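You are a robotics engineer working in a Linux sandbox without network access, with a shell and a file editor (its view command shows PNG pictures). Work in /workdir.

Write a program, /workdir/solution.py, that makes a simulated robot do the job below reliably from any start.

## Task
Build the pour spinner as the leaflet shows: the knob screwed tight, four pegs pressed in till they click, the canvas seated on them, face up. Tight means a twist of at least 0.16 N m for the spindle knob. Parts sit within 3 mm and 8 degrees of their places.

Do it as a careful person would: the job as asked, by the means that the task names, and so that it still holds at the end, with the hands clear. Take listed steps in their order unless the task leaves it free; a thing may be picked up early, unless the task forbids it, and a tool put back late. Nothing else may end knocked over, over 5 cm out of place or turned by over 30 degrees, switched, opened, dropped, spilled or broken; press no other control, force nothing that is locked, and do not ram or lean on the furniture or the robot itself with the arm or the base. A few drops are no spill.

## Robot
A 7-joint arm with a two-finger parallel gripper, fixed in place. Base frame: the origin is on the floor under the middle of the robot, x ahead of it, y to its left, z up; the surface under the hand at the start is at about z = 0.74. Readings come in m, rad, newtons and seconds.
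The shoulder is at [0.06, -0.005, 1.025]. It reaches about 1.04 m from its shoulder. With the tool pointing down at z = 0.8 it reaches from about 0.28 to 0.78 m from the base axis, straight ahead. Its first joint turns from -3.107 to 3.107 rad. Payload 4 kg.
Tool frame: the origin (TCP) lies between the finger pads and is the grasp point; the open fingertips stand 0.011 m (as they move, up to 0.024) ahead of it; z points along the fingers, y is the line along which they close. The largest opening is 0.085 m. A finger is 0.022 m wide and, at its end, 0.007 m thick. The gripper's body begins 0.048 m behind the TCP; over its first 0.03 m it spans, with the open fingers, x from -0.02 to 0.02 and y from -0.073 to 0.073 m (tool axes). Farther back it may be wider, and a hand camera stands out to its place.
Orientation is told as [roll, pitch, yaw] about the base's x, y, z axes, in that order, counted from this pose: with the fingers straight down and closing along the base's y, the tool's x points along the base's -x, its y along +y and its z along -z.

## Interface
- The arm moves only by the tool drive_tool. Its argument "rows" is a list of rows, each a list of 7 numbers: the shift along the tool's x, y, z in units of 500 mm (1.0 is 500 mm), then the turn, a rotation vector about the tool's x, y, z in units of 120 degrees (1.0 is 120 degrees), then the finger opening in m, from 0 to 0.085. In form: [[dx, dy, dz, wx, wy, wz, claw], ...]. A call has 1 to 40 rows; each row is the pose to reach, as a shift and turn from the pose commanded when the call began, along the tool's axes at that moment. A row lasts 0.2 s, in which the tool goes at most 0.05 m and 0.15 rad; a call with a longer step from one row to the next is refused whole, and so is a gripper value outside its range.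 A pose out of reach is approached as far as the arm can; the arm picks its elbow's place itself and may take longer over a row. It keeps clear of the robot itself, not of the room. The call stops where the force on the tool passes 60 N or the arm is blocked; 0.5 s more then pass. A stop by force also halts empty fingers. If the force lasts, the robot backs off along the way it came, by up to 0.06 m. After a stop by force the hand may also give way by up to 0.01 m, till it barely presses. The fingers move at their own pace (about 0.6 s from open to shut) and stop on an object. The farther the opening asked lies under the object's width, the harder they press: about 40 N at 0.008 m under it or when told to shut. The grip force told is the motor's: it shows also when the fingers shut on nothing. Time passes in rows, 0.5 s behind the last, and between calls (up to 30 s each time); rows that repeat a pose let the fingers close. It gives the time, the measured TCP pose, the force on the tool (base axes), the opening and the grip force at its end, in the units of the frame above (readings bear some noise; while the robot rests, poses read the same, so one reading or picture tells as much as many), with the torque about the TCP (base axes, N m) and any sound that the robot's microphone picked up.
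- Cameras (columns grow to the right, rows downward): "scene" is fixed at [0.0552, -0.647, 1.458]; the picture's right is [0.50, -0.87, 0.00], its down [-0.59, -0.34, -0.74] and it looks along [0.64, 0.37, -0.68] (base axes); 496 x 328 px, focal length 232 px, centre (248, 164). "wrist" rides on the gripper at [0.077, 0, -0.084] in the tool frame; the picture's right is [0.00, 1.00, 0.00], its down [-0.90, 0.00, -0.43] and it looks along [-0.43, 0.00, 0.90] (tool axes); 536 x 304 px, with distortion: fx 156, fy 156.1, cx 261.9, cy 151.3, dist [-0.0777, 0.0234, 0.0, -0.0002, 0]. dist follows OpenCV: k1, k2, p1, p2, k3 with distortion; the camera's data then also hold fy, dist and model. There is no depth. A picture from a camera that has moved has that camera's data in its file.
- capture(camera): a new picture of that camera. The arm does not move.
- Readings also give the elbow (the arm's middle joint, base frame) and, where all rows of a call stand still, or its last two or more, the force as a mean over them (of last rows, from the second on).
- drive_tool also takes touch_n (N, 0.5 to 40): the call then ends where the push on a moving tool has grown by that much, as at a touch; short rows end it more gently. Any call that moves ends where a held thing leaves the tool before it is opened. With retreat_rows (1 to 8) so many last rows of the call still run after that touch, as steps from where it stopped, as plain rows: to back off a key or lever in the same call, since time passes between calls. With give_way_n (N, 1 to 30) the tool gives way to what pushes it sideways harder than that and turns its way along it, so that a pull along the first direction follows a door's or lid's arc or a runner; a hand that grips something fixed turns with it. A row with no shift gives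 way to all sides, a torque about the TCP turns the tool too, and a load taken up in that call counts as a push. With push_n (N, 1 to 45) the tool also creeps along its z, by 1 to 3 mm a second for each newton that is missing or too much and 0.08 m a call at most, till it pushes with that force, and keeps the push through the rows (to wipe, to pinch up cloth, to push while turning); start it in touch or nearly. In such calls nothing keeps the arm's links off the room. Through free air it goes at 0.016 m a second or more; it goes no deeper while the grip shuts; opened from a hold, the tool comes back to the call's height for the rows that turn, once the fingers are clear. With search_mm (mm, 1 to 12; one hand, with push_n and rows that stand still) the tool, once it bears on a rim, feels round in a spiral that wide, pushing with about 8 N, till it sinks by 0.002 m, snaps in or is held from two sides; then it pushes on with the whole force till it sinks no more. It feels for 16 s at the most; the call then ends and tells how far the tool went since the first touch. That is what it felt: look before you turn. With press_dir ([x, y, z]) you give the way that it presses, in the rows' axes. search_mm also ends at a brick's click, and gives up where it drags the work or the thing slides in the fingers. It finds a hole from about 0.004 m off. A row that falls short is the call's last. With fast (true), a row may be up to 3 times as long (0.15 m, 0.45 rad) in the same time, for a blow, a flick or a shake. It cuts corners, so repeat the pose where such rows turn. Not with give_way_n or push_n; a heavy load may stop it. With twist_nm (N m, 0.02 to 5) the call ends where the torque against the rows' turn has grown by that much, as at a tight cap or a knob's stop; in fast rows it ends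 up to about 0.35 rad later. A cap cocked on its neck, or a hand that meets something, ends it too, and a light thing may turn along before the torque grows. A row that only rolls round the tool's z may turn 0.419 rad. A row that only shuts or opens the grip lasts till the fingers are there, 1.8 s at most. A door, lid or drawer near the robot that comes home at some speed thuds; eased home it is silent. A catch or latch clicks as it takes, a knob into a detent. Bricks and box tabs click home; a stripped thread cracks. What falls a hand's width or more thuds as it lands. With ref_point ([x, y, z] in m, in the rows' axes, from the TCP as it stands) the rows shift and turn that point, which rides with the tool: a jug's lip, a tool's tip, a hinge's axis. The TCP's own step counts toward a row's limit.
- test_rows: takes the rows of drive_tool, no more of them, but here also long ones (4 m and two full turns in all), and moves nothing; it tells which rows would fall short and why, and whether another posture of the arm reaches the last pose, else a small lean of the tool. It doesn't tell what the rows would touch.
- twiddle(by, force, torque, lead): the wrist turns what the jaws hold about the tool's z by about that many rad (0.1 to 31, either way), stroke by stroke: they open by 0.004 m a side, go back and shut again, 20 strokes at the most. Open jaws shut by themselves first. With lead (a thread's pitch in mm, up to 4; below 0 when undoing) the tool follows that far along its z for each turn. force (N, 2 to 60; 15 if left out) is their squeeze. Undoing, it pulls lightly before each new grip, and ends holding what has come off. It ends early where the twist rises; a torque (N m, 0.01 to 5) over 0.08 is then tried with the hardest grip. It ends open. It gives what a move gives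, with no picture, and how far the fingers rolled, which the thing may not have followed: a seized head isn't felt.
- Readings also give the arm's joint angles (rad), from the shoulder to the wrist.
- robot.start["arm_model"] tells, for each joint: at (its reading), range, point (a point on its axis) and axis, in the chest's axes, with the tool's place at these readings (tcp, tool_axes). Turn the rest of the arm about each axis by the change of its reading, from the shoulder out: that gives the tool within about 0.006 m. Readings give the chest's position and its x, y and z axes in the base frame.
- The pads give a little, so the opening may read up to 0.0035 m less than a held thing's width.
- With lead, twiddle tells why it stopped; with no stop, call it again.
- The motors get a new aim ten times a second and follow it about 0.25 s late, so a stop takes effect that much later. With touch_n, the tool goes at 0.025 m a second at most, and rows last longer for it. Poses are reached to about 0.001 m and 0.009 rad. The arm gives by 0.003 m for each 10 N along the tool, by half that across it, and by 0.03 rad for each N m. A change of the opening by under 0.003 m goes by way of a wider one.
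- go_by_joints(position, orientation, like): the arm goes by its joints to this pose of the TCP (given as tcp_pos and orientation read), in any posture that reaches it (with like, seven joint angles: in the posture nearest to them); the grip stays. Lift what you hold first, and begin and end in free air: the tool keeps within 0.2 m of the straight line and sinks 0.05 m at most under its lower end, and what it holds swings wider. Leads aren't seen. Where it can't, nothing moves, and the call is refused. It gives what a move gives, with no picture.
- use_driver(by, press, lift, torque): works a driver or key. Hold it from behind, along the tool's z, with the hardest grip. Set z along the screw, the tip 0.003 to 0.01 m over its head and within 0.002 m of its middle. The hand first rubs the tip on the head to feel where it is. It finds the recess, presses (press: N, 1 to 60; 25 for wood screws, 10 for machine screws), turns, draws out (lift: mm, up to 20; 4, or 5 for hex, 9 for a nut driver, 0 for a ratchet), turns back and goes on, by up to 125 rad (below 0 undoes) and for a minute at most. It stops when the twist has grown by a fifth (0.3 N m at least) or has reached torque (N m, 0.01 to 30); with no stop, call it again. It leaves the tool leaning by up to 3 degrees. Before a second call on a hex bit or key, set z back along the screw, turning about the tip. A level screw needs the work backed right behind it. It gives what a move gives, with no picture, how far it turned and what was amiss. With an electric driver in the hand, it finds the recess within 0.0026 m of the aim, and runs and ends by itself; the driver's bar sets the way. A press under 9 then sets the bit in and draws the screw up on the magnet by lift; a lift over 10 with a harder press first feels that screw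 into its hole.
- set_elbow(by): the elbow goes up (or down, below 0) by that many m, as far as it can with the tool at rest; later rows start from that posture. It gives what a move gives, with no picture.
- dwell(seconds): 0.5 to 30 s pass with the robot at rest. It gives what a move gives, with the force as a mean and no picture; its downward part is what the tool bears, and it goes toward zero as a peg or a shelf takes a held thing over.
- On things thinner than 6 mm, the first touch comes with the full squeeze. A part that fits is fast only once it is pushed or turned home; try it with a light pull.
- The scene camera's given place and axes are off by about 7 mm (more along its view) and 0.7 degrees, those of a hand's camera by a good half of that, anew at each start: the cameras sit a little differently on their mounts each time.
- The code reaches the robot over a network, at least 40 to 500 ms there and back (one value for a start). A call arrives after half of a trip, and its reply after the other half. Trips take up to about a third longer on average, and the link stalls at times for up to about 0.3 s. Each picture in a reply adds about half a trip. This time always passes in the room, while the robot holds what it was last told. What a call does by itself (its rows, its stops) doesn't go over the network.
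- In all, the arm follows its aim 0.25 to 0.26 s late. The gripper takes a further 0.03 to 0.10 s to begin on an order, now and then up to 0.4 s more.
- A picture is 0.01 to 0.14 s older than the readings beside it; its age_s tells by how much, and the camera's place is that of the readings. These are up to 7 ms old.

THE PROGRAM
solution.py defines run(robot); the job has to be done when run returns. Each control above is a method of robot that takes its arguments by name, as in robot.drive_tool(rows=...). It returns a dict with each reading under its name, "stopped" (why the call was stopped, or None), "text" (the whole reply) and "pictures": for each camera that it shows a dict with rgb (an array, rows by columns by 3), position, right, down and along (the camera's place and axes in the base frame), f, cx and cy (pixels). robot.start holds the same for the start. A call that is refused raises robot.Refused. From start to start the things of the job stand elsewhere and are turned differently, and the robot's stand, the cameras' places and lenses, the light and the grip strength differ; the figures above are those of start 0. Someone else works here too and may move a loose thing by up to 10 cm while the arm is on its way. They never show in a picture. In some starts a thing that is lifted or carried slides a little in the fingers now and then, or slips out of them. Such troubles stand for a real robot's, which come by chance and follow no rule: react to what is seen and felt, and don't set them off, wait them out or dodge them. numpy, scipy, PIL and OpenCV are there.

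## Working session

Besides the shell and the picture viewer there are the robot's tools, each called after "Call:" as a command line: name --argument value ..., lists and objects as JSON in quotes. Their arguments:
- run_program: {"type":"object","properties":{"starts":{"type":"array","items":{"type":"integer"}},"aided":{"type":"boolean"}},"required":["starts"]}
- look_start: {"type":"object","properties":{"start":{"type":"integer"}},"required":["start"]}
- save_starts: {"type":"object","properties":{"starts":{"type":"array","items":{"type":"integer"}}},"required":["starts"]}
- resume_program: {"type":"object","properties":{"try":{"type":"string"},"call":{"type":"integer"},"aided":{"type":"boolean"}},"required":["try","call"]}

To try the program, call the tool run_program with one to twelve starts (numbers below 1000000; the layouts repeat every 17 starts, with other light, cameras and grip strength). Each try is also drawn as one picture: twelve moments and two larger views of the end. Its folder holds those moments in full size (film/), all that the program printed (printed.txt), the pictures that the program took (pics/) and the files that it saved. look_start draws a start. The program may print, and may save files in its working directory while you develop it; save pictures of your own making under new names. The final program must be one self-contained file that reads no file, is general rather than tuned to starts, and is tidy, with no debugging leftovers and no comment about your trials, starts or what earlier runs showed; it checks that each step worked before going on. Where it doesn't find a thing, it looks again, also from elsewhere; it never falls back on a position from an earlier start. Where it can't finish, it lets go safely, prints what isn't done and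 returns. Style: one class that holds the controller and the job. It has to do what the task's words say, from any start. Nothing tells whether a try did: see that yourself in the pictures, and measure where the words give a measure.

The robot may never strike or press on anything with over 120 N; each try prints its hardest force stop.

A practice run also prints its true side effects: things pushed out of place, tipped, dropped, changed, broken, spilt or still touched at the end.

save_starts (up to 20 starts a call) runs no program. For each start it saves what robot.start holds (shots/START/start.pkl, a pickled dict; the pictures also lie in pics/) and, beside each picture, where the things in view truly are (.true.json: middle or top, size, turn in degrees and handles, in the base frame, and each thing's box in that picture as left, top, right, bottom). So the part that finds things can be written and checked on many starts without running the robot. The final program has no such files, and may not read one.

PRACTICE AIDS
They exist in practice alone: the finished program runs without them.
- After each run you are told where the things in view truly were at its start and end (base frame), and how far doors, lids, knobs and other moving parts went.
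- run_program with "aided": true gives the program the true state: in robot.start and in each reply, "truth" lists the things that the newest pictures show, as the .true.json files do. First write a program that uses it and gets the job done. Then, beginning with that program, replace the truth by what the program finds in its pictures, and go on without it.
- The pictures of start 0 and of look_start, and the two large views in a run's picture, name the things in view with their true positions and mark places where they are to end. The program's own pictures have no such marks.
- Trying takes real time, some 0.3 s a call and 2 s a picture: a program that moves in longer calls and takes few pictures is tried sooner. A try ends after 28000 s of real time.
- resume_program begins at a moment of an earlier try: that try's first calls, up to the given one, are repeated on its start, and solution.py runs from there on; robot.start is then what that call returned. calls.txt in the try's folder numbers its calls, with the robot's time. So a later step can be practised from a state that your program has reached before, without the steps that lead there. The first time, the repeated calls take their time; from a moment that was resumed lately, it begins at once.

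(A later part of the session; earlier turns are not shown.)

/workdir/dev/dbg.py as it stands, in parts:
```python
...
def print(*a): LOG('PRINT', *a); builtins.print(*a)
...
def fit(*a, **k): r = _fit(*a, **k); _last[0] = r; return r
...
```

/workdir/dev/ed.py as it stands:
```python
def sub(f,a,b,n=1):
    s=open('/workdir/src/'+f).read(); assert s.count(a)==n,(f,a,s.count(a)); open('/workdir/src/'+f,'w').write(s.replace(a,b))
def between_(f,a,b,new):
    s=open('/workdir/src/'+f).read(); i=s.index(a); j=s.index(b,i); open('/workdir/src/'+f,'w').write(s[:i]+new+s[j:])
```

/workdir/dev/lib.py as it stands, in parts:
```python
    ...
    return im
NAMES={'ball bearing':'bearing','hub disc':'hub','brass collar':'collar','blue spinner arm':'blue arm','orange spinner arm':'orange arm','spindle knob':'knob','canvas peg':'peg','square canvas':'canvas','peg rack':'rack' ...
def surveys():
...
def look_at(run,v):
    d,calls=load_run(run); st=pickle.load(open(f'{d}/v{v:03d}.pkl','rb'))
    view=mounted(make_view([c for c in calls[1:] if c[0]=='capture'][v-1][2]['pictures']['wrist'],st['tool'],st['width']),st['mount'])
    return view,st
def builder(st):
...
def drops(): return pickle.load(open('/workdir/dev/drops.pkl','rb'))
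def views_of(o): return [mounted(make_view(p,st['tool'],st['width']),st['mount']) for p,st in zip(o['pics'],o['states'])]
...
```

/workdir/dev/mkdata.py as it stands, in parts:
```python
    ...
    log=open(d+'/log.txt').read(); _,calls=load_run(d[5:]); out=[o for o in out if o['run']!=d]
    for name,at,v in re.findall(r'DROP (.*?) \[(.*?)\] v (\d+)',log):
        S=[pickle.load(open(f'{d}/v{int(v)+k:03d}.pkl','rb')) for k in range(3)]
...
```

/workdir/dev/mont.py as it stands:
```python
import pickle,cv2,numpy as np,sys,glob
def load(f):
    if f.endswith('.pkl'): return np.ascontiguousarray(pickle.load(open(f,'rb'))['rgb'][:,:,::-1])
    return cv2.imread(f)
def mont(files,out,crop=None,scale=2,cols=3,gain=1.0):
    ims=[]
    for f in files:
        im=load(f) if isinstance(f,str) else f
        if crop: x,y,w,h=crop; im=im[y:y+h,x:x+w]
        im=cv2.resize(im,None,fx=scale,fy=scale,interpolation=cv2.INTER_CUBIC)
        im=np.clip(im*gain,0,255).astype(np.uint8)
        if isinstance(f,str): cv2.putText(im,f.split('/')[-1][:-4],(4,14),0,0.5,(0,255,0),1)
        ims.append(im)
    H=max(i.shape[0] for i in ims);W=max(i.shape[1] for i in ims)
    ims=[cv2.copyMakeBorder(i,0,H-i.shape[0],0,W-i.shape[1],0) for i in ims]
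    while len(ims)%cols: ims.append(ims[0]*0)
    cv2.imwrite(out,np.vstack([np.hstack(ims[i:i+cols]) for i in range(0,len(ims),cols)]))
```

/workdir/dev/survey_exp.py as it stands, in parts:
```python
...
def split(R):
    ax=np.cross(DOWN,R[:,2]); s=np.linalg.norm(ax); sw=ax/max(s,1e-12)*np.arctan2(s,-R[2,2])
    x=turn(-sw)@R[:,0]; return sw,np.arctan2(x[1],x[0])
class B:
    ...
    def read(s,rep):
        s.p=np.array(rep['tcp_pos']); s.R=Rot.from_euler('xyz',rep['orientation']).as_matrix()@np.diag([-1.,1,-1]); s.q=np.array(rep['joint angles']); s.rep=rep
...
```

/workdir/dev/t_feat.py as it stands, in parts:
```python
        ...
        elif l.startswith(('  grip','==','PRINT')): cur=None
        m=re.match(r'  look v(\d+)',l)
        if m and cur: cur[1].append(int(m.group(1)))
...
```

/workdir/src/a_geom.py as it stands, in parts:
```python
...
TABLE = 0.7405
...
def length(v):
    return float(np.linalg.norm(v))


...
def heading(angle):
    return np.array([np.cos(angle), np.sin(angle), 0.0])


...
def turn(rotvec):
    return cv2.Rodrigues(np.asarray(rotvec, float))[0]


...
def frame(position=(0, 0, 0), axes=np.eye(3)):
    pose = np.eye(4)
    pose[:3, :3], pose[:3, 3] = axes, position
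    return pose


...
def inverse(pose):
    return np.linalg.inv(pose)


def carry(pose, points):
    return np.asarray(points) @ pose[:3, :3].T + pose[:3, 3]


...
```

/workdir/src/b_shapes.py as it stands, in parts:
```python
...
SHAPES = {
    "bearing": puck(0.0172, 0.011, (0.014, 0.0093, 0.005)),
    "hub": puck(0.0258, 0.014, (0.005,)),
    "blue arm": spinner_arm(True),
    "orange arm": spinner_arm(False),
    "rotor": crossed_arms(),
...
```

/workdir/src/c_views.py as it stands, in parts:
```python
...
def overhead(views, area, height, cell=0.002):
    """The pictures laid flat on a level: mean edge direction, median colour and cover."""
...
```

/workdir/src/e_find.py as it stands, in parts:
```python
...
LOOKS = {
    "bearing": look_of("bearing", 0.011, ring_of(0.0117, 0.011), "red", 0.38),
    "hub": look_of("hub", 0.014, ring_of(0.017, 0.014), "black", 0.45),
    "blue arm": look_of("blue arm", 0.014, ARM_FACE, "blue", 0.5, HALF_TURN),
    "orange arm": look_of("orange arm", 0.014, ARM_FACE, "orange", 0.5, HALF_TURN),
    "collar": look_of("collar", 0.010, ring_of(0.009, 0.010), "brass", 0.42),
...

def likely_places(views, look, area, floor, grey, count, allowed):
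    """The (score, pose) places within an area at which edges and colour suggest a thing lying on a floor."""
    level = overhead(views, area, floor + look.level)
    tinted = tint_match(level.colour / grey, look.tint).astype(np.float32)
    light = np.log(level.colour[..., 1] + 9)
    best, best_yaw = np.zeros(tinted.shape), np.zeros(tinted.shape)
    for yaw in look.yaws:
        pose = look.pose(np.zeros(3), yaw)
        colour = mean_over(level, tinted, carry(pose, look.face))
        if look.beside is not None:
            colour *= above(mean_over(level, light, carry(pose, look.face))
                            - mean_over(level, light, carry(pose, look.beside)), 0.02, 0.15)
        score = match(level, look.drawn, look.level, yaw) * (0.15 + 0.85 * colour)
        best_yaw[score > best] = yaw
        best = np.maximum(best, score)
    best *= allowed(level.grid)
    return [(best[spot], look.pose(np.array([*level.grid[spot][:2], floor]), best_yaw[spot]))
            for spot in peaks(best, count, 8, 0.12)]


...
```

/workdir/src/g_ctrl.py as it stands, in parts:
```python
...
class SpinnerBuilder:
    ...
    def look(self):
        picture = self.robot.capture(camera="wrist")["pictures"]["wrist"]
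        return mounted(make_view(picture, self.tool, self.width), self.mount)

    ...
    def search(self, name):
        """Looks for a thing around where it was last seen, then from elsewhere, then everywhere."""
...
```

View /workdir/v/a.png

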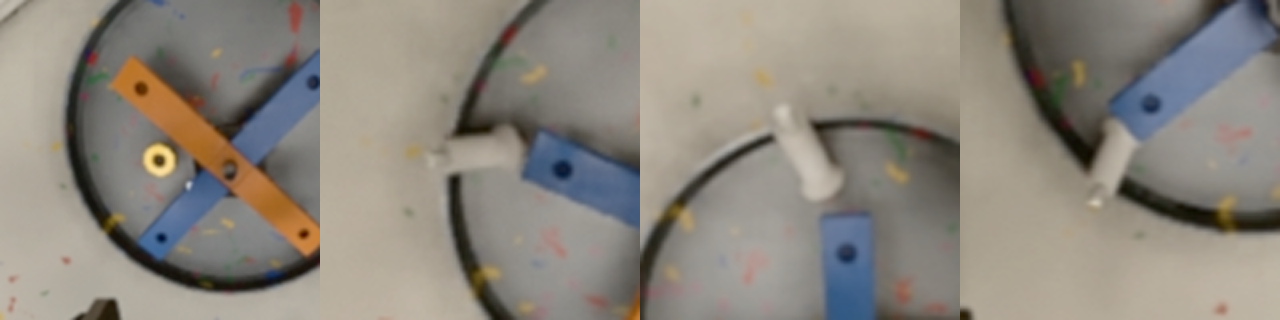

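```bash
cd /workdir && cat > /tmp/m.py <<'E'
exec(open('/workdir/dev/lib.py').read())
import re
for s in (152,154):
    d=f'runs/033_start{s}'; last=None
    for f in sorted(glob.glob(d+'/v*.pkl')):
        st=pickle.load(open(f,'rb'))
        if 'peg 4' not in st['done']: continue
        P=sorted((tuple(np.round(t['centre'],2).tolist()),t['tilt']) for t in st['truth'] if t['name']=='canvas peg' and (t['tilt']>3 or abs(t['centre'][2]-0.828)>0.002))
        if P!=last and P: print(s,f[-8:-4],st['call'],P)
        if P: last=P
    print([l for l in open(d+'/log.txt') if l.startswith(('DROP canvas','== lay'))][:3])
E
python3 /tmp/m.py; dev/L 152 all | grep -B3 -A8 'DROP canvas' | cut -c1-150; dev/L 154 all | awk '/DROP canvas/{f=1} f' | grep -E '#.*(F \[-?[0-9]{2}|stopped|elbow|go_by|set_e)|==' | head -20 | cut -c1-170
```

```text
152 v073 388 [((0.6, -0.22, 0.83), 4)]
152 v075 413 [((0.6, -0.22, 0.83), 4), ((0.67, -0.29, 0.83), 5), ((0.67, -0.12, 0.78), 159)]
['== lay_canvas canvas #386\n', 'DROP canvas [ 0.013  -0.0815  0.1317]\n', '== lay_canvas canvas #411\n']
154 v081 397 [((0.55, -0.36, 0.83), 4)]
154 v083 420 [((0.55, -0.37, 0.83), 4), ((0.6, -0.13, 0.75), 83), ((0.62, -0.44, 0.82), 1), ((0.69, -0.37, 0.83), 4)]
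['== lay_canvas canvas #395\n', 'DROP canvas [ 0.0168 -0.1403  0.1182]\n', '== lay_canvas canvas #418\n']
    #403 drive 4  [0.6712, -0.2303, 0.9131] F [-1.2, -0.5, -1.2] [0.08, -0.02, 0.0] w 0.0116 t 1189.9  
    #404 set_e 0 {'by': 0.2} [0.6717, -0.2304, 0.9135] F [-0.6, -0.3, -1.2] [0.11, 0.0, 0.0] w 0.0116 t 1193.7  
    #405 drive 2  [0.6773, -0.1919, 0.8927] F [-1.0, 1.3, 15.9] [0.97, 0.16, 0.02] w 0.0116 t 1194.8  
DROP canvas [ 0.013  -0.0815  0.1317]
    #406 drive 1  [0.6787, -0.1928, 0.9053] F [-1.7, -1.1, 16.6] [0.87, 0.2, 0.03] w 0.0603 t 1197.0  
    #407 drive 2  [0.6741, -0.1322, 0.8895] F [-0.4, -0.1, 0.2] [0.0, -0.04, -0.01] w 0.0623 t 1198.2  {'heard': 'pop'}
    #408 drive 2  [0.6742, -0.1317, 0.8895] F [-0.3, 1.0, 0.1] [0.0, -0.01, -0.01] w 0.0623 t 1199.5  
    #409 drive 1  [0.6742, -0.1317, 0.8895] F [0.4, -0.3, -0.6] [0.0, -0.01, -0.02] w 0.0 t 1200.8  
PRINT the canvas slipped out of the fingers; trying again
== by_joints  #409
    #410 drive 4  [0.6722, -0.1341, 1.0194] F [0.3, -0.2, -0.3] [0.01, -0.02, 0.02] w 0.0 t 1202.3  
    #411 go_by 0 {'position': [0.5211503725125635, -0.22029316908371613, 1.0205000000000002], 'orientation': [0.0, 0.0, 2.696054210591825], 'like': [-
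== by_joints  #416
    #418 go_by 0 {'position': [0.47130700544756277, -0.36942442298835504, 1.0205000000000002], 'orientation': [0.0, 0.0, 2.409925429984597], 'like': [-0.7316672236051961,
== lay_canvas canvas #418
== inspect_rotor  #418
== search canvas #420
== make_room canvas #426
== search canvas #426
== make_room canvas #432
== search canvas #432
== lay_canvas canvas #460
== inspect_rotor  #460
== search canvas #462
== make_room canvas #490
== search canvas #490
== lay_canvas canvas #518
== inspect_rotor  #518
== search canvas #520
== make_room canvas #548
== search canvas #548
== make_room canvas #576
```

```bash
cd /workdir && dev/S 149 130 | awk '/DROP knob/{f=1} /press_peg peg 1/{f=0} f' | grep -E 'DROP|fallen|grip|PRINT|let go|grasp|confirm|drag|turn_rotor' | sed -e 's/knob true//; s/\[[0-9]*s\]//' | awk '!/fallen/ || prev!~/fallen/ {print} {prev=$0}' | head -70
```

```text
DROP knob [0.063 0.1112 0.1039]
PRINT the knob slipped out of the fingers; trying again
 fallen knob S 0.54 floor 0.011  [0.678, -0.151, 0.759] err [ 1.4 -0.1 0.8] tilt 180.0/180 
 grip knob direct False cost 5.96 lean 10 open 0.050
 confirm True sup 0.77/132  [0.678, -0.151, 0.759] err [ 1.1 -0.7 0.8] tilt 180.0/180 
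 grasp True w 0.0336 
 let go tilt 180 
 fallen knob S 0.56 floor 0.000  [0.502, -0.02, 0.749] err [ 0.8 -0.2 -0.2] tilt 180.0/180 
 grip knob direct False cost 4.89 lean 40 open 0.050
 confirm True sup 0.73/129  [0.502, -0.02, 0.749] err [ 0.2 -1.3 -0.2] tilt 180.0/180 
 grasp True w 0.0325 
 let go tilt 80 
 fallen knob S 0.47 floor 0.000  [0.56, 0.005, 0.756] err [ 0.7 -0.7 -5.1] tilt 87.2/90 
 grip knob direct False cost 2.05 lean 30 open 0.050
 confirm True sup 0.63/199  [0.56, 0.005, 0.756] err [ 1.6 -0.4 1.8] tilt 86.7/90 
 grasp True w 0.0338 
 let go tilt 2 
 fallen knob S 0.55 floor 0.000  [0.556, 0.012, 0.749] err [ 1.5 0.3 -0.2] tilt 180.0/180 
 grip knob direct False cost 4.90 lean 60 open 0.050
 confirm True sup 0.85/133  [0.556, 0.012, 0.749] err [ 0.5 0. -0.2] tilt 180.0/180 
 grasp True w 0.0334 
 let go tilt 75 
 fallen knob S 0.49 floor 0.000  [0.507, -0.021, 0.756] err [-0.5 -0.6 -1.8] tilt 87.3/90 
 grip knob direct False cost 1.68 lean 40 open 0.050
 confirm True sup 0.56/195  [0.507, -0.021, 0.756] err [ 2.1 -2.8 -0.1] tilt 87.3/90 
 grasp True w 0.0334 
 let go tilt 2 
 fallen knob S 0.56 floor 0.000  [0.556, 0.013, 0.749] err [ 1.5 -0. -0.2] tilt 180.0/180 
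 grip knob direct False cost 4.85 lean 60 open 0.050
 confirm True sup 0.84/130  [0.556, 0.013, 0.749] err [ 0.2 -0.1 -0.2] tilt 180.0/180 
 grasp True w 0.0336 
 let go tilt 75 
 fallen knob S 0.49 floor 0.000  [0.505, -0.024, 0.756] err [ 0.2 0. -2.9] tilt 87.7/90 
 grip knob direct False cost 1.77 lean 40 open 0.050
 confirm True sup 0.45/200  [0.505, -0.024, 0.756] err [ 3. -2.7 -1.3] tilt 87.2/90 
 grasp True w 0.0342 
 let go tilt 3 
 fallen knob S 0.55 floor 0.000  [0.556, 0.012, 0.749] err [ 1.4 0.2 -0.2] tilt 180.0/180 
 grip knob direct False cost 4.90 lean 40 open 0.050
 confirm True sup 0.77/131  [0.556, 0.012, 0.749] err [ 0.8 0.4 -0.2] tilt 180.0/180 
 grasp True w 0.0342 
 let go tilt 80 
 fallen knob S 0.47 floor 0.000  [0.563, 0.01, 0.756] err [ 0. -0.5 -3. ] tilt 86.4/90 
 grip knob direct False cost 2.04 lean 30 open 0.050
 confirm True sup 0.60/195  [0.563, 0.01, 0.756] err [ 4.1 -1.9 -1.2] tilt 86.5/90 
 grasp True w 0.0342 
 let go tilt 1 
 fallen knob S 0.55 floor 0.000  [0.552, 0.015, 0.749] err [ 0.5 0.3 -0.2] tilt 180.0/180 
 grip knob direct False cost 4.90 lean 40 open 0.050
 confirm True sup 0.72/128  [0.552, 0.015, 0.749] err [ 0.1 0.7 -0.2] tilt 180.0/180 
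 grasp True w 0.0338 
 let go tilt 80 
 fallen knob S 0.49 floor 0.002  [0.565, 0.01, 0.756] err [0.3 0.3 1.2] tilt 88.3/90 
 grip knob direct False cost 2.09 lean 30 open 0.050
 confirm True sup 0.61/192  [0.565, 0.01, 0.756] err [ 2.7 -0.8 0. ] tilt 87.6/90 
 grasp True w 0.034 
 let go tilt 3 
 fallen knob S 0.56 floor 0.000  [0.564, 0.007, 0.749] err [ 0.7 0.2 -0.2] tilt 180.0/180 
 grip knob direct False cost 4.87 lean 60 open 0.050
 confirm True sup 0.82/131  [0.564, 0.007, 0.749] err [ 0.3 -0.5 -0.2] tilt 180.0/180 
 grasp True w 0.0332 
 let go tilt 75 
 fallen knob S 0.49 floor 0.000  [0.501, -0.026, 0.756] err [ 0.3 -0.5 -0.7] tilt 88.6/90 
 grip knob direct False cost 1.71 lean 40 open 0.050
 confirm True sup 0.61/199  [0.501, -0.026, 0.756] err [ 1.7 -2.5 0.5] tilt 87.7/90 
 grasp True w 0.0341 
 let go tilt 3 
 fallen knob S 0.56 floor 0.000  [0.556, 0.016, 0.749] err [ 1.6 -0.4 -0.2] tilt 180.0/180 
 grip knob direct False cost 4.90 lean 60 open 0.050
 confirm True sup 0.85/131  [0.556, 0.016, 0.749] err [ 0.9 -0.7 -0.2] tilt 180.0/180 
```

```bash
cd /workdir && grep -c pop runs/033_start154/log.txt; grep -B2 -A1 "'pop'" runs/033_start154/log.txt | cut -c1-160; grep -l "'pop'" runs/0[23]*/log.txt; cat > /tmp/e.py <<'E'
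exec(open('/workdir/dev/ed.py').read())
sub('e_find.py','def likely_places(views, look, area, floor, grey, count, allowed):','def likely_places(views, look, area, floor, grey, count, allowed, cell=0.002):')
sub('e_find.py','level = overhead(views, area, floor + look.level)','level = overhead(views, area, floor + look.level, cell)')
E
python3 /tmp/e.py; cat > /tmp/mk.py <<'E'
exec(open('/workdir/dev/lib.py').read())
import re
C=[]
for s in (149,150,152,153,154,148):
    d=f'runs/033_start{s}'; L=open(d+'/log.txt').read(); L=L[L.index('DROP canvas'):]
    at=np.array([float(x) for x in re.search(r'\[(.*?)\]',L).group(1).split()])
    if s!=150: L=L[L.index('== search'):]
    X=[look_at(f'033_start{s}',int(v)) for v in re.findall(r'look v(\d+)',L)[:3]]; st=X[-1][1]
    t=[t for _,q in X for t in q['truth'] if t['name']=='square canvas'][0]
    C.append(dict(run=s,views=[vars(x[0]) for x in X],st=st,true=t,at=at+st['things']['tray'][:3,3]))
for k in (37,44,11):
    o=drops()[k]; C.append(dict(run=k,views=[vars(v) for v in views_of(o)],st=o['states'][-1],true=o['true'],at=o['at']))
pickle.dump(C,open('dev/canvases.pkl','wb'))
E
python3 /tmp/mk.py; cat > dev/t_canvas.py <<'E'
exec(open('/workdir/dev/lib.py').read())
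def seen_from(view, origin):
    camera = inverse(origin) @ view.camera
    return Record(**{**vars(view), "camera": camera, "eye": camera[:3, 3]})
def leaning(views, near, grey, cell):
    found = []
    for tilt, count in ((0.2, 6), (0.4, 10), (0.6, 12), (0.8, 14), (1.0, 14)):
        for way, rise in product(np.arange(count) * 2 * np.pi / count, (-0.02, 0, 0.02, 0.04)):
            plane = frame([*near[:2], TABLE + 0.02 + 0.08 * np.sin(tilt) + rise], turn(tilt * heading(way)))
            places = likely_places([seen_from(view, plane) for view in views], LOOKS["canvas"], (-0.15, 0.15) * 2, -0.016, grey, 1, lambda grid: 1, cell)
            found += [(score, plane @ pose) for score, pose in places]
    return found
body=SHAPES['canvas']
for o in pickle.load(open('dev/canvases.pkl','rb'))[int(sys.argv[1])::2]:
    vs=[Record(**v) for v in o['views']]; c=np.array(o['true']['centre']); t0=time.time(); b=builder(o['st'])
    others=[(t.body,t.pose) for k,t in b.things.items() if k=='tray']
    F=sorted(leaning(vs,o['at'],o['st']['grey'],float(sys.argv[2])),key=lambda e:-e[0])[:10]; t1=time.time()
    R=[fit(vs,body,p,(0.006,)*3+(0.08,)*3,others,(8,6,4,3,2,1.5),body.middle) for s,p in F]
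    print(o['run'],o['true']['tilt'],'%.0fs %.0fs'%(t1-t0,time.time()-t1),' | '.join('%.2f e%.0f>%.0f s%.2f'%(s,1e3*length(carry(p,body.middle)-c),1e3*length(carry(r.pose,body.middle)-c),r.support) for (s,p),r in zip(F[:7],R)),flush=True)
E
export OMP_NUM_THREADS=1; (python3 dev/t_canvas.py 0 0.005 & python3 dev/t_canvas.py 1 0.005; wait)
```

```text
1
DROP canvas [ 0.0168 -0.1403  0.1182]
    #413 drive 1  [0.6211, -0.4052, 0.8919] F [1.1, -3.4, 8.6] [0.19, 0.04, 0.0] w 0.0593 t 1205.1  
    #414 drive 2  [0.6132, -0.3424, 0.8946] F [0.1, 0.2, 1.0] [0.01, -0.02, 0.0] w 0.0618 t 1206.2  {'heard': 'pop'}
    #415 drive 2  [0.6133, -0.3424, 0.8946] F [0.3, 0.3, -1.6] [0.01, 0.0, -0.03] w 0.0618 t 1207.2  
runs/021_start128/log.txt
runs/022_start128/log.txt
runs/023_start128/log.txt
runs/028_start116/log.txt
runs/029_start127/log.txt
runs/033_start152/log.txt
runs/033_start154/log.txt
150 9 22s 2s 0.44 e51>48 s0.38 | 0.42 e44>39 s0.33 | 0.41 e52>46 s0.37 | 0.40 e45>45 s0.26 | 0.39 e48>39 s0.36 | 0.38 e69>63 s0.33 | 0.38 e72>69 s0.31
149 40 22s 2s 0.48 e6>8 s0.50 | 0.43 e40>30 s0.37 | 0.43 e33>28 s0.48 | 0.43 e24>4 s0.47 | 0.42 e21>21 s0.46 | 0.40 e38>38 s0.39 | 0.40 e52>40 s0.43
152 47 20s 2s 0.41 e6>8 s0.44 | 0.38 e24>21 s0.27 | 0.38 e22>17 s0.24 | 0.38 e24>26 s0.37 | 0.37 e33>22 s0.28 | 0.35 e22>19 s0.23 | 0.35 e43>42 s0.22
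153 54 23s 1s 0.40 e33>34 s0.30 | 0.37 e55>49 s0.25 | 0.35 e37>34 s0.31 | 0.34 e15>3 s0.34 | 0.33 e57>62 s0.24 | 0.33 e35>34 s0.28 | 0.33 e23>24 s0.15
154 21 20s 1s 0.62 e6>1 s0.73 | 0.57 e23>2 s0.73 | 0.54 e15>2 s0.73 | 0.53 e22>2 s0.73 | 0.49 e6>2 s0.73 | 0.49 e32>13 s0.50 | 0.47 e3>2 s0.73
148 7 19s 1s 0.80 e5>1 s0.92 | 0.78 e6>1 s0.92 | 0.77 e5>1 s0.92 | 0.70 e5>1 s0.92 | 0.69 e6>1 s0.92 | 0.66 e10>1 s0.92 | 0.65 e9>1 s0.92
44 11 13s 1s 0.81 e3>1 s0.94 | 0.79 e4>1 s0.94 | 0.78 e6>1 s0.94 | 0.73 e15>1 s0.94 | 0.72 e9>1 s0.94 | 0.71 e7>1 s0.94 | 0.71 e10>1 s0.94
37 18 16s 1s 0.78 e6>1 s0.92 | 0.76 e10>1 s0.92 | 0.70 e8>1 s0.91 | 0.68 e13>1 s0.92 | 0.68 e6>1 s0.92 | 0.66 e12>1 s0.92 | 0.65 e11>1 s0.91
11 0 17s 2s 0.69 e20>0 s0.78 | 0.66 e19>0 s0.78 | 0.63 e22>7 s0.66 | 0.61 e12>0 s0.78 | 0.61 e11>2 s0.53 | 0.60 e21>0 s0.78 | 0.59 e25>14 s0.56
```

```bash
cd /workdir; wc -l src/*.py; cat src/g_ctrl.py
```

```text
  102 src/a_geom.py
  172 src/b_shapes.py
  195 src/c_views.py
   65 src/d_calib.py
  222 src/e_find.py
  223 src/f_plan.py
  386 src/g_ctrl.py
  550 src/h_job.py
 1915 total

# ---------------------------------------------------------------- the robot and its job

STACK = ("bearing", "hub", "blue arm", "orange arm", "collar", "knob")
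SEATS = {"bearing": 0.030, "hub": 0.041, "blue arm": 0.055, "orange arm": 0.055, "collar": 0.069, "knob": 0.0795}
ARMS = STACK[2:4]
PEGS = ("peg 1", "peg 2", "peg 3", "peg 4")
SPINDLE_TIP, ARM_TOP, PIN, CANVAS_SEAT, REST_TOP = 0.090, 0.069, 0.009, 0.105, 0.04
THREAD_MM, KNOB_TORQUE, LEAST_SCREWING = 1.25, 0.24, 22.0
SAFE_HEIGHT, SEEN_HIGH, TIGHT = TABLE + 0.28, 0.0045, 0.0005
FALLEN_LEVELS = (0.012, 0.026, 0.04, 0.056, 0.075, 0.095, 0.122)
TOOL_AXES = np.diag([-1.0, 1.0, -1.0])
# Places to look from: ahead of and left of the tray, height, twist, lean and its bearing.
SURVEY = ((-0.10, 0.22, 0.21, 2.2, 0.3, -1.57), (-0.05, 0.15, 0.20, 1.2, 0.3, 3.14),
          (-0.22, 0.38, 0.22, 0, 0, 0), (-0.02, 0.38, 0.23, 0, 0.55, 0), (-0.02, 0.15, 0.23, 0, 0.5, 0),
          (-0.22, 0.12, 0.22, -0.5, 0, 0), (-0.08, -0.02, 0.21, -1.6, 0.25, 1.57),
          (-0.22, -0.12, 0.22, -0.6, 0, 0), (-0.04, -0.12, 0.23, 0, 0.45, 0),
          (-0.06, -0.27, 0.23, 0, 0.5, -0.5), (-0.24, -0.29, 0.22, -0.2, 0.1, -1.57))


class SpinnerBuilder:
    """Drives the arm and builds the spinner. A step that cannot be done raises RuntimeError."""

    def __init__(self, robot):
        self.robot = robot
        self.clicks = 0
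        self.note(robot.start)
        self.aim = self.tool.copy()
        self.claw = OPEN
        chest = frame(robot.start["chest position"], np.array(robot.start["chest axes"]).T)
        joints = np.array(robot.start["arm_model"]["point"])
        self.shoulder = carry(chest, [*joints[0, :2], joints[1, 2]])
        self.mount = np.eye(4)
        self.grey = None
        self.things = {}
        self.last_seen = {}
        self.tried = []
        self.handled = set()
        self.held = None
        self.done = []

    # ------------------------------------------------------------ moving

    def note(self, reply):
        self.reply = reply
        axes = Rotation.from_euler("xyz", reply["orientation"]).as_matrix() @ TOOL_AXES
        self.tool = frame(reply["tcp_pos"], axes)
        self.width = reply["grip_width"]
        self.roll = reply["joint angles"][6]
        self.clicks += any(sound in str(reply.get("heard")) for sound in ("snap", "click"))
        return reply

    def rows(self, poses):
        moves = [inverse(self.aim) @ pose for pose in poses]
        return [[*(move[:3, 3] / 0.5).tolist(), *(rotvec_of(move) / np.radians(120)).tolist(), self.claw]
                for move in moves]

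    def drive(self, poses, **options):
        """Follows the poses; True if the last one was reached without a stop."""
        for leg in portions(poses, 20):
            reply = self.note(self.robot.drive_tool(rows=self.rows(leg), **options))
            if "row's line" in (reply["stopped"] or ""):
                way = unit((leg[-1] - self.aim)[:3, 3])
                self.aim = shifted(self.aim, way * (way @ (self.tool - self.aim)[:3, 3]))
                return False
            loaded = length(reply["ft_force"]) > 3
            fell_short = length((self.tool - leg[-1])[:3, 3]) > 0.01 and not loaded
            if reply["stopped"] or fell_short or "out of reach" in reply["text"] or "push_n" in options:
                self.aim = self.tool.copy()
                return False
            self.aim = leg[-1] if loaded else between(leg[-1], self.tool, 0.5)
        return True

    def move(self, goal, pace=0.045, **options):
        return self.drive(steps(self.aim, goal, pace), **options)

    def settle(self, goal, point=(0, 0, 0), tolerance=0.0006, pace=0.045):
        """Moves until a point that rides with the tool is truly where the goal has it."""
        for _ in range(4):
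            self.move(goal, pace)
            miss = carry(self.tool, point) - carry(goal, point)
            if length(miss * (1, 1, 0.5)) < tolerance:
                break

    def touch(self, goal, force):
        """Moves gently toward the goal; True if something was met on the way."""
        return not self.move(goal, 0.002, touch_n=force)

    def feel_in(self, force):
        """Bears down and feels round for the hole; True if the held thing sank or is held from two sides."""
        self.drive([self.aim] * 2, push_n=force, search_mm=3, press_dir=(self.aim[:3, :3].T @ -UP).tolist())
        self.check_hold()
        return "sank" in (self.reply["stopped"] or "")

    def rise(self, by, pace=0.02):
        self.move(self.within_reach(shifted(self.aim, max(0.0, by) * UP)), pace)

    def set_claw(self, opening):
        self.claw = float(np.clip(opening, 0, OPEN))
        self.drive([self.aim])

    def within_reach(self, tool):
        """The pose, moved toward the shoulder or away from it as far as the arm needs."""
        inward = unit((self.shoulder - backed(tool, WRIST_TO_TCP)[:3, 3]) * (1, 1, 0))
        for _ in range(60):
            stretch = posture(self.shoulder, tool)[0]
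            if LEAST_STRETCH < stretch < FULL_STRETCH - 0.004:
                break
            tool = shifted(tool, 0.005 * np.sign(stretch - 0.5) * inward)
        return tool

    def room(self, tool, opening, ignore=(), load=None, cap=0.03):
        """The least gap between the hand, with what it holds, and the things and table."""
        pads, rest = (carry(tool, points) for points in hand_cloud(round(opening, 3)))
        cloud = np.r_[pads, rest] if load is None else np.r_[pads, rest, carry(tool, load)]
        gap = min(cap, rest[:, 2].min() - TABLE)
        for name, thing in self.things.items():
            if name not in ignore:
                local = carry(inverse(thing.pose), cloud)
                near = local[np.abs(local).max(1) < thing.body.size + cap]
                gap = min(gap, distance_to(thing.body, near).min(initial=cap))
        return gap

    def route(self, goal, level, inward, long_way):
        """Up to a level, across (drawn toward the robot by `inward`) and down to the goal."""
        ends = [self.within_reach(shifted(pose, (level - pose[2, 3]) * UP
                                          + inward * unit((self.shoulder - pose[:3, 3]) * (1, 1, 0))))
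                for pose in (self.aim, goal)]
        return joined([self.aim, ends[0], *map(self.within_reach, steps(*ends, 0.04, long_way)), goal])

    def fly(self, goal, opening=None):
        """Goes to a pose in free air by the lowest route that keeps clear of everything."""
        load = None if self.held is None else carry(self.held.pose, self.held.thing.body.points[::3])
        if opening is not None and self.held is None:
            self.claw = opening
        width = max(self.claw, self.width)
        wanted = min(0.02, 0.9 * self.room(self.aim, width, load=load), 0.9 * self.room(goal, width, load=load))
        rolls = [np.unwrap([self.roll] + [posture(self.shoulder, pose)[2] for pose in steps(self.aim, goal, 0.1, way)])
                 for way in (False, True)]
        near_level = max(tilt_of(-self.aim), tilt_of(-goal)) > 0.9
        long_way = abs(rolls[1][-1]) < abs(rolls[0][-1]) - 1 and abs(self.reply["joint angles"][4]) < np.pi / 2
        level, best = max(self.aim[2, 3], goal[2, 3]), (-np.inf, [])
        for rise, inward in ((0, 0), (0.03, 0), (0.06, 0), (0.1, 0), (0.06, 0.08), (0.15, 0), (0.15, 0.1), (0.22, 0.15)):
            poses = self.route(goal, level + rise, inward, long_way)
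            gap = min((self.room(pose, width, load=load) for pose in poses), default=np.inf)
            best = max(best, (gap, poses), key=lambda entry: entry[0])
            if gap >= wanted:
                break
        start, poses = self.aim, best[1]
        if not all(self.drive_elbow_up(leg) for leg in portions(poses, 4 if near_level else 20)):
            self.check_hold()
            reached = int(np.argmin([np.abs(pose - self.aim).sum() for pose in poses]))
            self.drive(joined([self.aim, *poses[:reached][::-1], start]))
            if not (self.by_joints(goal) and self.move(goal)):
                raise RuntimeError("the arm could not get to its next place")
        self.check_hold()

    def by_joints(self, goal):
        """Rises and goes, high over the goal, into the usual posture (elbow up, wrist bent forward) if it can."""
        self.rise(SAFE_HEIGHT - self.aim[2, 3], 0.04)
        goal = self.within_reach(shifted(goal, max(0.0, SAFE_HEIGHT - goal[2, 3]) * UP))
        angles = Rotation.from_matrix(goal[:3, :3] @ TOOL_AXES).as_euler("xyz")
        outward = bearing_of(backed(goal, WRIST_TO_TCP)[:3, 3] - self.shoulder)
        like = [outward, 0.6, 0.0, 1.3, 0.0, *posture(self.shoulder, goal)[1:]]
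        try:
            self.note(self.robot.go_by_joints(position=goal[:3, 3].tolist(), orientation=angles.tolist(), like=like))
        except self.robot.Refused:
            return False
        self.aim = self.tool.copy()
        return True

    def drive_elbow_up(self, poses):
        """Follows the poses, then raises the elbow, which swings down when the wrist is nearly straight."""
        reached = self.drive(poses)
        if self.reply["elbow"][2] < self.shoulder[2] + 0.05:
            self.note(self.robot.set_elbow(by=0.2))
        return reached

    def unwind(self):
        """Goes back to the usual posture if the upper arm or the forearm has rolled aside."""
        if max(abs(self.reply["joint angles"][joint]) for joint in (2, 4)) > 0.6:
            spot = self.things["tray"].pose[:3, 3] - (0.15, 0, 0)
            self.by_joints(frame(spot, hand(bearing_of(spot - self.shoulder))))

    # ------------------------------------------------------------ looking

    def look(self):
        picture = self.robot.capture(camera="wrist")["pictures"]["wrist"]
        return mounted(make_view(picture, self.tool, self.width), self.mount)

    def look_over(self):
        """A picture to search in: it knows where the fitted parts and the other pegs are."""
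        view = self.look()
        if self.done and length((self.tool - self.things["tray"].pose)[:2, 3]) < 0.2:
            self.find_spindle(view)
            if "blue arm" in self.done:
                self.find_rotor(view)
        view.known = [(thing.body, thing.pose) for name, thing in self.things.items() if name in (*self.done, *PEGS)]
        return view

    def view_pose(self, point, distance, aside=0.0):
        """A tool pose that has the point in the open part of the picture."""
        outward = bearing_of(point - self.shoulder)
        options = [frame(point - axes @ (0.03, 0, distance), axes) for axes in
                   (hand(outward + aside + twist, lean, outward) for lean in np.arange(0, 1.05, 0.15)
                    for twist in (0, -0.7, 0.7))]
        return min(options, key=lambda tool: min(strain(self.shoulder, tool), 50) + tilt_of(-tool)
                   + 20 * above(self.room(tool, OPEN), 0.025, 0))

    def sweep(self):
        """Pictures of the whole work area."""
        tray, side, views = self.things["tray"].pose[:3, 3], np.sign(self.roll), []
        for ahead, left, height, twist, lean, toward in SURVEY:
            axes = hand(twist * side, lean, toward * side) if abs(twist) > 0.4 else hand(twist, lean, toward)
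            self.fly(self.within_reach(frame(tray + (ahead, left, height), axes)), OPEN)
            views.append(self.look_over())
        return views

    def work_area(self):
        x, y = self.things["tray"].pose[:2, 3]
        return x - 0.38, x + 0.36, y - 0.54, y + 0.62

    def survey(self):
        """Finds the tray, calibrates the hand's camera on the table's specks and finds everything else."""
        views = [make_view(self.robot.start["pictures"]["wrist"], self.tool, self.width)]
        for y in (0.0, -0.35, 0.3, None):
            tray = find_tray(views[-1:], (0.25, 1.0, -0.8, 0.6))
            if tray is not None or y is None:
                break
            self.fly(frame((0.5, y, TABLE + 0.28), hand(0, 0.3, 0)), OPEN)
            views.append(self.look())
        if tray is None:
            raise RuntimeError("the spinner's base is nowhere to be seen")
        self.things["tray"] = Record(body=SHAPES["tray"], pose=tray)
        views += self.sweep()
        area = self.work_area()
        for search in (14, 3):
            tracks = speck_tracks(views, area, tray[:3, 3], search)
            if len(tracks) >= 30:
                self.mount = solve_mount(views, tracks)
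                views = [mounted(view, self.mount) for view in views]
        self.things["tray"].pose = fit(nearest_views(views, tray[:3, 3], 7), SHAPES["tray"], tray,
                                       (0.01, 0.01, 0, 0, 0, 0), reaches=(8, 6, 4, 2, 1.5, 1.5)).pose
        level = overhead(views, area, TABLE, 0.01)
        self.grey = np.median(level.colour[level.cover > 0.2], 0)
        leaflet = find_leaflet(views, tray[:3, 3])
        if leaflet is not None:
            self.things["leaflet"] = Record(body=slab(0.33, 0.44, 0.15), pose=leaflet @ frame((0, 0, -0.143)))
        for index, pose in enumerate(find_bottles(views, area, self.grey)):
            self.things[f"bottle {index}"] = Record(body=SHAPES["bottle"], pose=pose)
        for names in [("canvas",), ("rack",)] + [(name,) for name in STACK] + [PEGS]:
            for name, thing in zip(names, self.spot(names[0], views, area, len(names))):
                self.things[name] = thing
        if "canvas" in self.things:
            canvas = self.things["canvas"].pose
            rest = upright(canvas[:3, 3] - REST_TOP * UP, wrap(bearing_of(canvas[:3, 0]), np.pi / 2))
            self.things["rest"] = Record(body=SHAPES["rest"], pose=rest)

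    def floors(self, name):
        """What a thing may be lying flat on: each floor's height, and the thing that bears it."""
        floors = [(REST_TOP, None)] if name == "canvas" else [(0.0, None), (TRAY_FLOOR, "tray")]
        if name in self.handled and name in PEGS:
            floors += [(0.016, "rack"), (REST_TOP + 0.016, "canvas"), *product((ARM_TOP, ARM_TOP - 0.005), ARMS)]
        return [(height, base) for height, base in floors if base is None or base in self.things]

    def vacant(self, name, height, base, grid):
        """The points of a level grid at which a thing on that floor may be."""
        in_tray = np.linalg.norm((grid - self.things["tray"].pose[:3, 3])[..., :2], axis=2) < TRAY_RADIUS
        if base in (None, "tray"):
            free = in_tray == (base == "tray")
        else:
            below = carry(inverse(self.things[base].pose), grid) * (1, 1, 0) + 0.01 * UP
            free = distance_to(self.things[base].body, below) < 0
        for other, thing in self.things.items():
            if other != name and (height <= TRAY_FLOOR or name in PEGS):
                local = carry(inverse(thing.pose), grid)
                near = np.abs(local).max(2) < thing.body.size + 0.01
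                free[near] &= distance_to(thing.body, local[near]) > 0.003
        return free

    def spot(self, name, views, area, count=1):
        """What the pictures show of one kind of thing that stands or lies flat within an area."""
        looks, found = [LOOKS["peg"], LOOKS["lying peg"]] if name in PEGS else [LOOKS[name]], []
        for (height, base), look in product(self.floors(name), looks):
            part = area
            if base is not None:
                x, y = self.things[base].pose[:2, 3]
                part = max(area[0], x - 0.14), min(area[1], x + 0.14), max(area[2], y - 0.14), min(area[3], y + 0.14)
            if min(part[1] - part[0], part[3] - part[2]) > 0.03:
                shown = [blanked(view, TABLE + height + 0.01) for view in views]
                found += candidates(shown, look, part, TABLE + height, self.grey, count + 2,
                                    partial(self.vacant, name, height, base))
        return [self.in_rack(thing, views) for thing in self.likeliest(name, found, count)]

    def spot_fallen(self, name, views, area):
        """What the pictures show of a part that may have fallen anyhow; the nearer to its fall, the likelier."""
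        look, seeds, found = LOOKS[name], [], []
        parts = [thing for other, thing in self.things.items() if other in (*STACK, *PEGS, "canvas")]
        fixed = [(self.things[other].body, self.things[other].pose) for other in ["tray"] + self.done]

        def free(points):
            return np.all([distance_to(part.body, carry(inverse(part.pose), points)) > 0.002 for part in parts], 0)

        for level in FALLEN_LEVELS:
            seeds += likely_places(views, look, area, TABLE + level - look.level, self.grey, 3, free)
        starts = [Record(body=SHAPES[name], pose=pose, score=score) for score, pose in seeds]
        for start in self.likeliest(name, starts, 5):
            floor = TABLE + (REST_TOP if name == "canvas" else TRAY_FLOOR * self.over_tray(start.pose))
            thing = tumbled(views, look, start.pose, floor, self.grey, fixed)
            if thing.score > 0.38 and free(middle_of(thing)):
                thing.score -= 0.2 * min(0.25, length((middle_of(thing) - self.last_seen.get(name, 0))[:2]))
                found.append(thing)
        return self.likeliest(name, found, 1)

    def likeliest(self, name, found, count):
        """The best of the finds that lie apart; places tried in vain count for less."""
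        for thing in found:
            thing.score -= 0.04 * sum(length(middle_of(thing) - place) < 0.01 for place in self.tried)
        apart = []
        twins = [thing for other, thing in self.things.items() if other != name and {other, name} <= set(PEGS)]
        for thing in sorted(found, key=lambda thing: -thing.score):
            if all(length(middle_of(thing) - middle_of(other)) > 0.02 for other in apart + twins):
                apart.append(thing)
        return apart[:count]

    def locate(self, name, views, area):
        """The likeliest find of a thing, as a list of one or none."""
        if name in PEGS:
            return self.spot(name, views, area)
        return name not in self.handled and self.spot(name, views, area) or self.spot_fallen(name, views, area)

    def in_rack(self, thing, views):
        """Measures anew a peg that stands in the rack, whose holes hold it above the table."""
        rack = self.things.get("rack")
        if rack is not None and thing.look is LOOKS["peg"]:
            foot = np.array([*thing.pose[:2, 3], TABLE + 0.016 - PIN])
            if distance_to(rack.body, carry(inverse(rack.pose), foot)) < 0:
                thing.pose = fit(nearest_views(views, foot, 5) or views, thing.body, upright(foot),
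                                 (0.003, 0.003, 0, 0, 0, 0)).pose
        return thing

    def search(self, name):
        """Looks for a thing around where it was last seen, then from elsewhere, then everywhere."""
        if name in self.things:
            self.last_seen[name] = middle_of(self.things.pop(name))
            self.tried.append(self.last_seen[name])
        views = []
        if name in self.last_seen:
            x, y = self.last_seen[name][:2]
            for aside, sure in ((0.0, None), (1.8, 0.55), (-1.8, 0.46)):
                self.fly(self.view_pose(np.array([x, y, TABLE]), 0.2, aside), OPEN)
                views.append(self.look_over())
                for thing in self.locate(name, views, (x - 0.22, x + 0.22, y - 0.22, y + 0.22)) if sure else ():
                    if thing.score > sure:
                        self.things[name] = thing
                        return
        for thing in self.locate(name, views + self.sweep(), self.work_area()):
            self.things[name] = thing
            return
        raise RuntimeError(f"the {name} is nowhere to be seen")

    def confirm(self, name, view):
        """Corrects a thing's place from a near picture; False if it is not where it was thought to be."""
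        thing = self.things[name]
        others = [(other.body, other.pose) for key, other in self.things.items()
                  if key != name and length((other.pose - thing.pose)[:3, 3]) < 0.15]
        result = fit([view], thing.body, thing.pose, (0.003, 0.003, 0, 0, 0, 0.05 * (len(thing.look.yaws) > 1)), others)
        tinted = face_tint([view], thing.look, result.pose, self.grey) > 0.3
        there = result.seen > 25 and result.support > (0.37 if tinted else 0.45)
        if there:
            thing.pose = result.pose
        return there

    def find_spindle(self, view):
        """Measures the tray anew, which may have been pushed; returns the foot of its spindle."""
        tray = self.things["tray"]
        result = fit([view], tray.body, tray.pose, (0.002, 0.002, 0, 0, 0, 0), reaches=(3, 2, 1.5, 1.5))
        if result.support < 0.35:
            x, y = tray.pose[:2, 3]
            result.pose = find_tray([view], (x - 0.28, x + 0.28, y - 0.28, y + 0.28))
        if result.pose is not None:
            shift = (result.pose - tray.pose)[:3, 3]
            for name in ["tray"] + self.done:
                self.things[name].pose = shifted(self.things[name].pose, shift)
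        return tray.pose[:3, 3]
```

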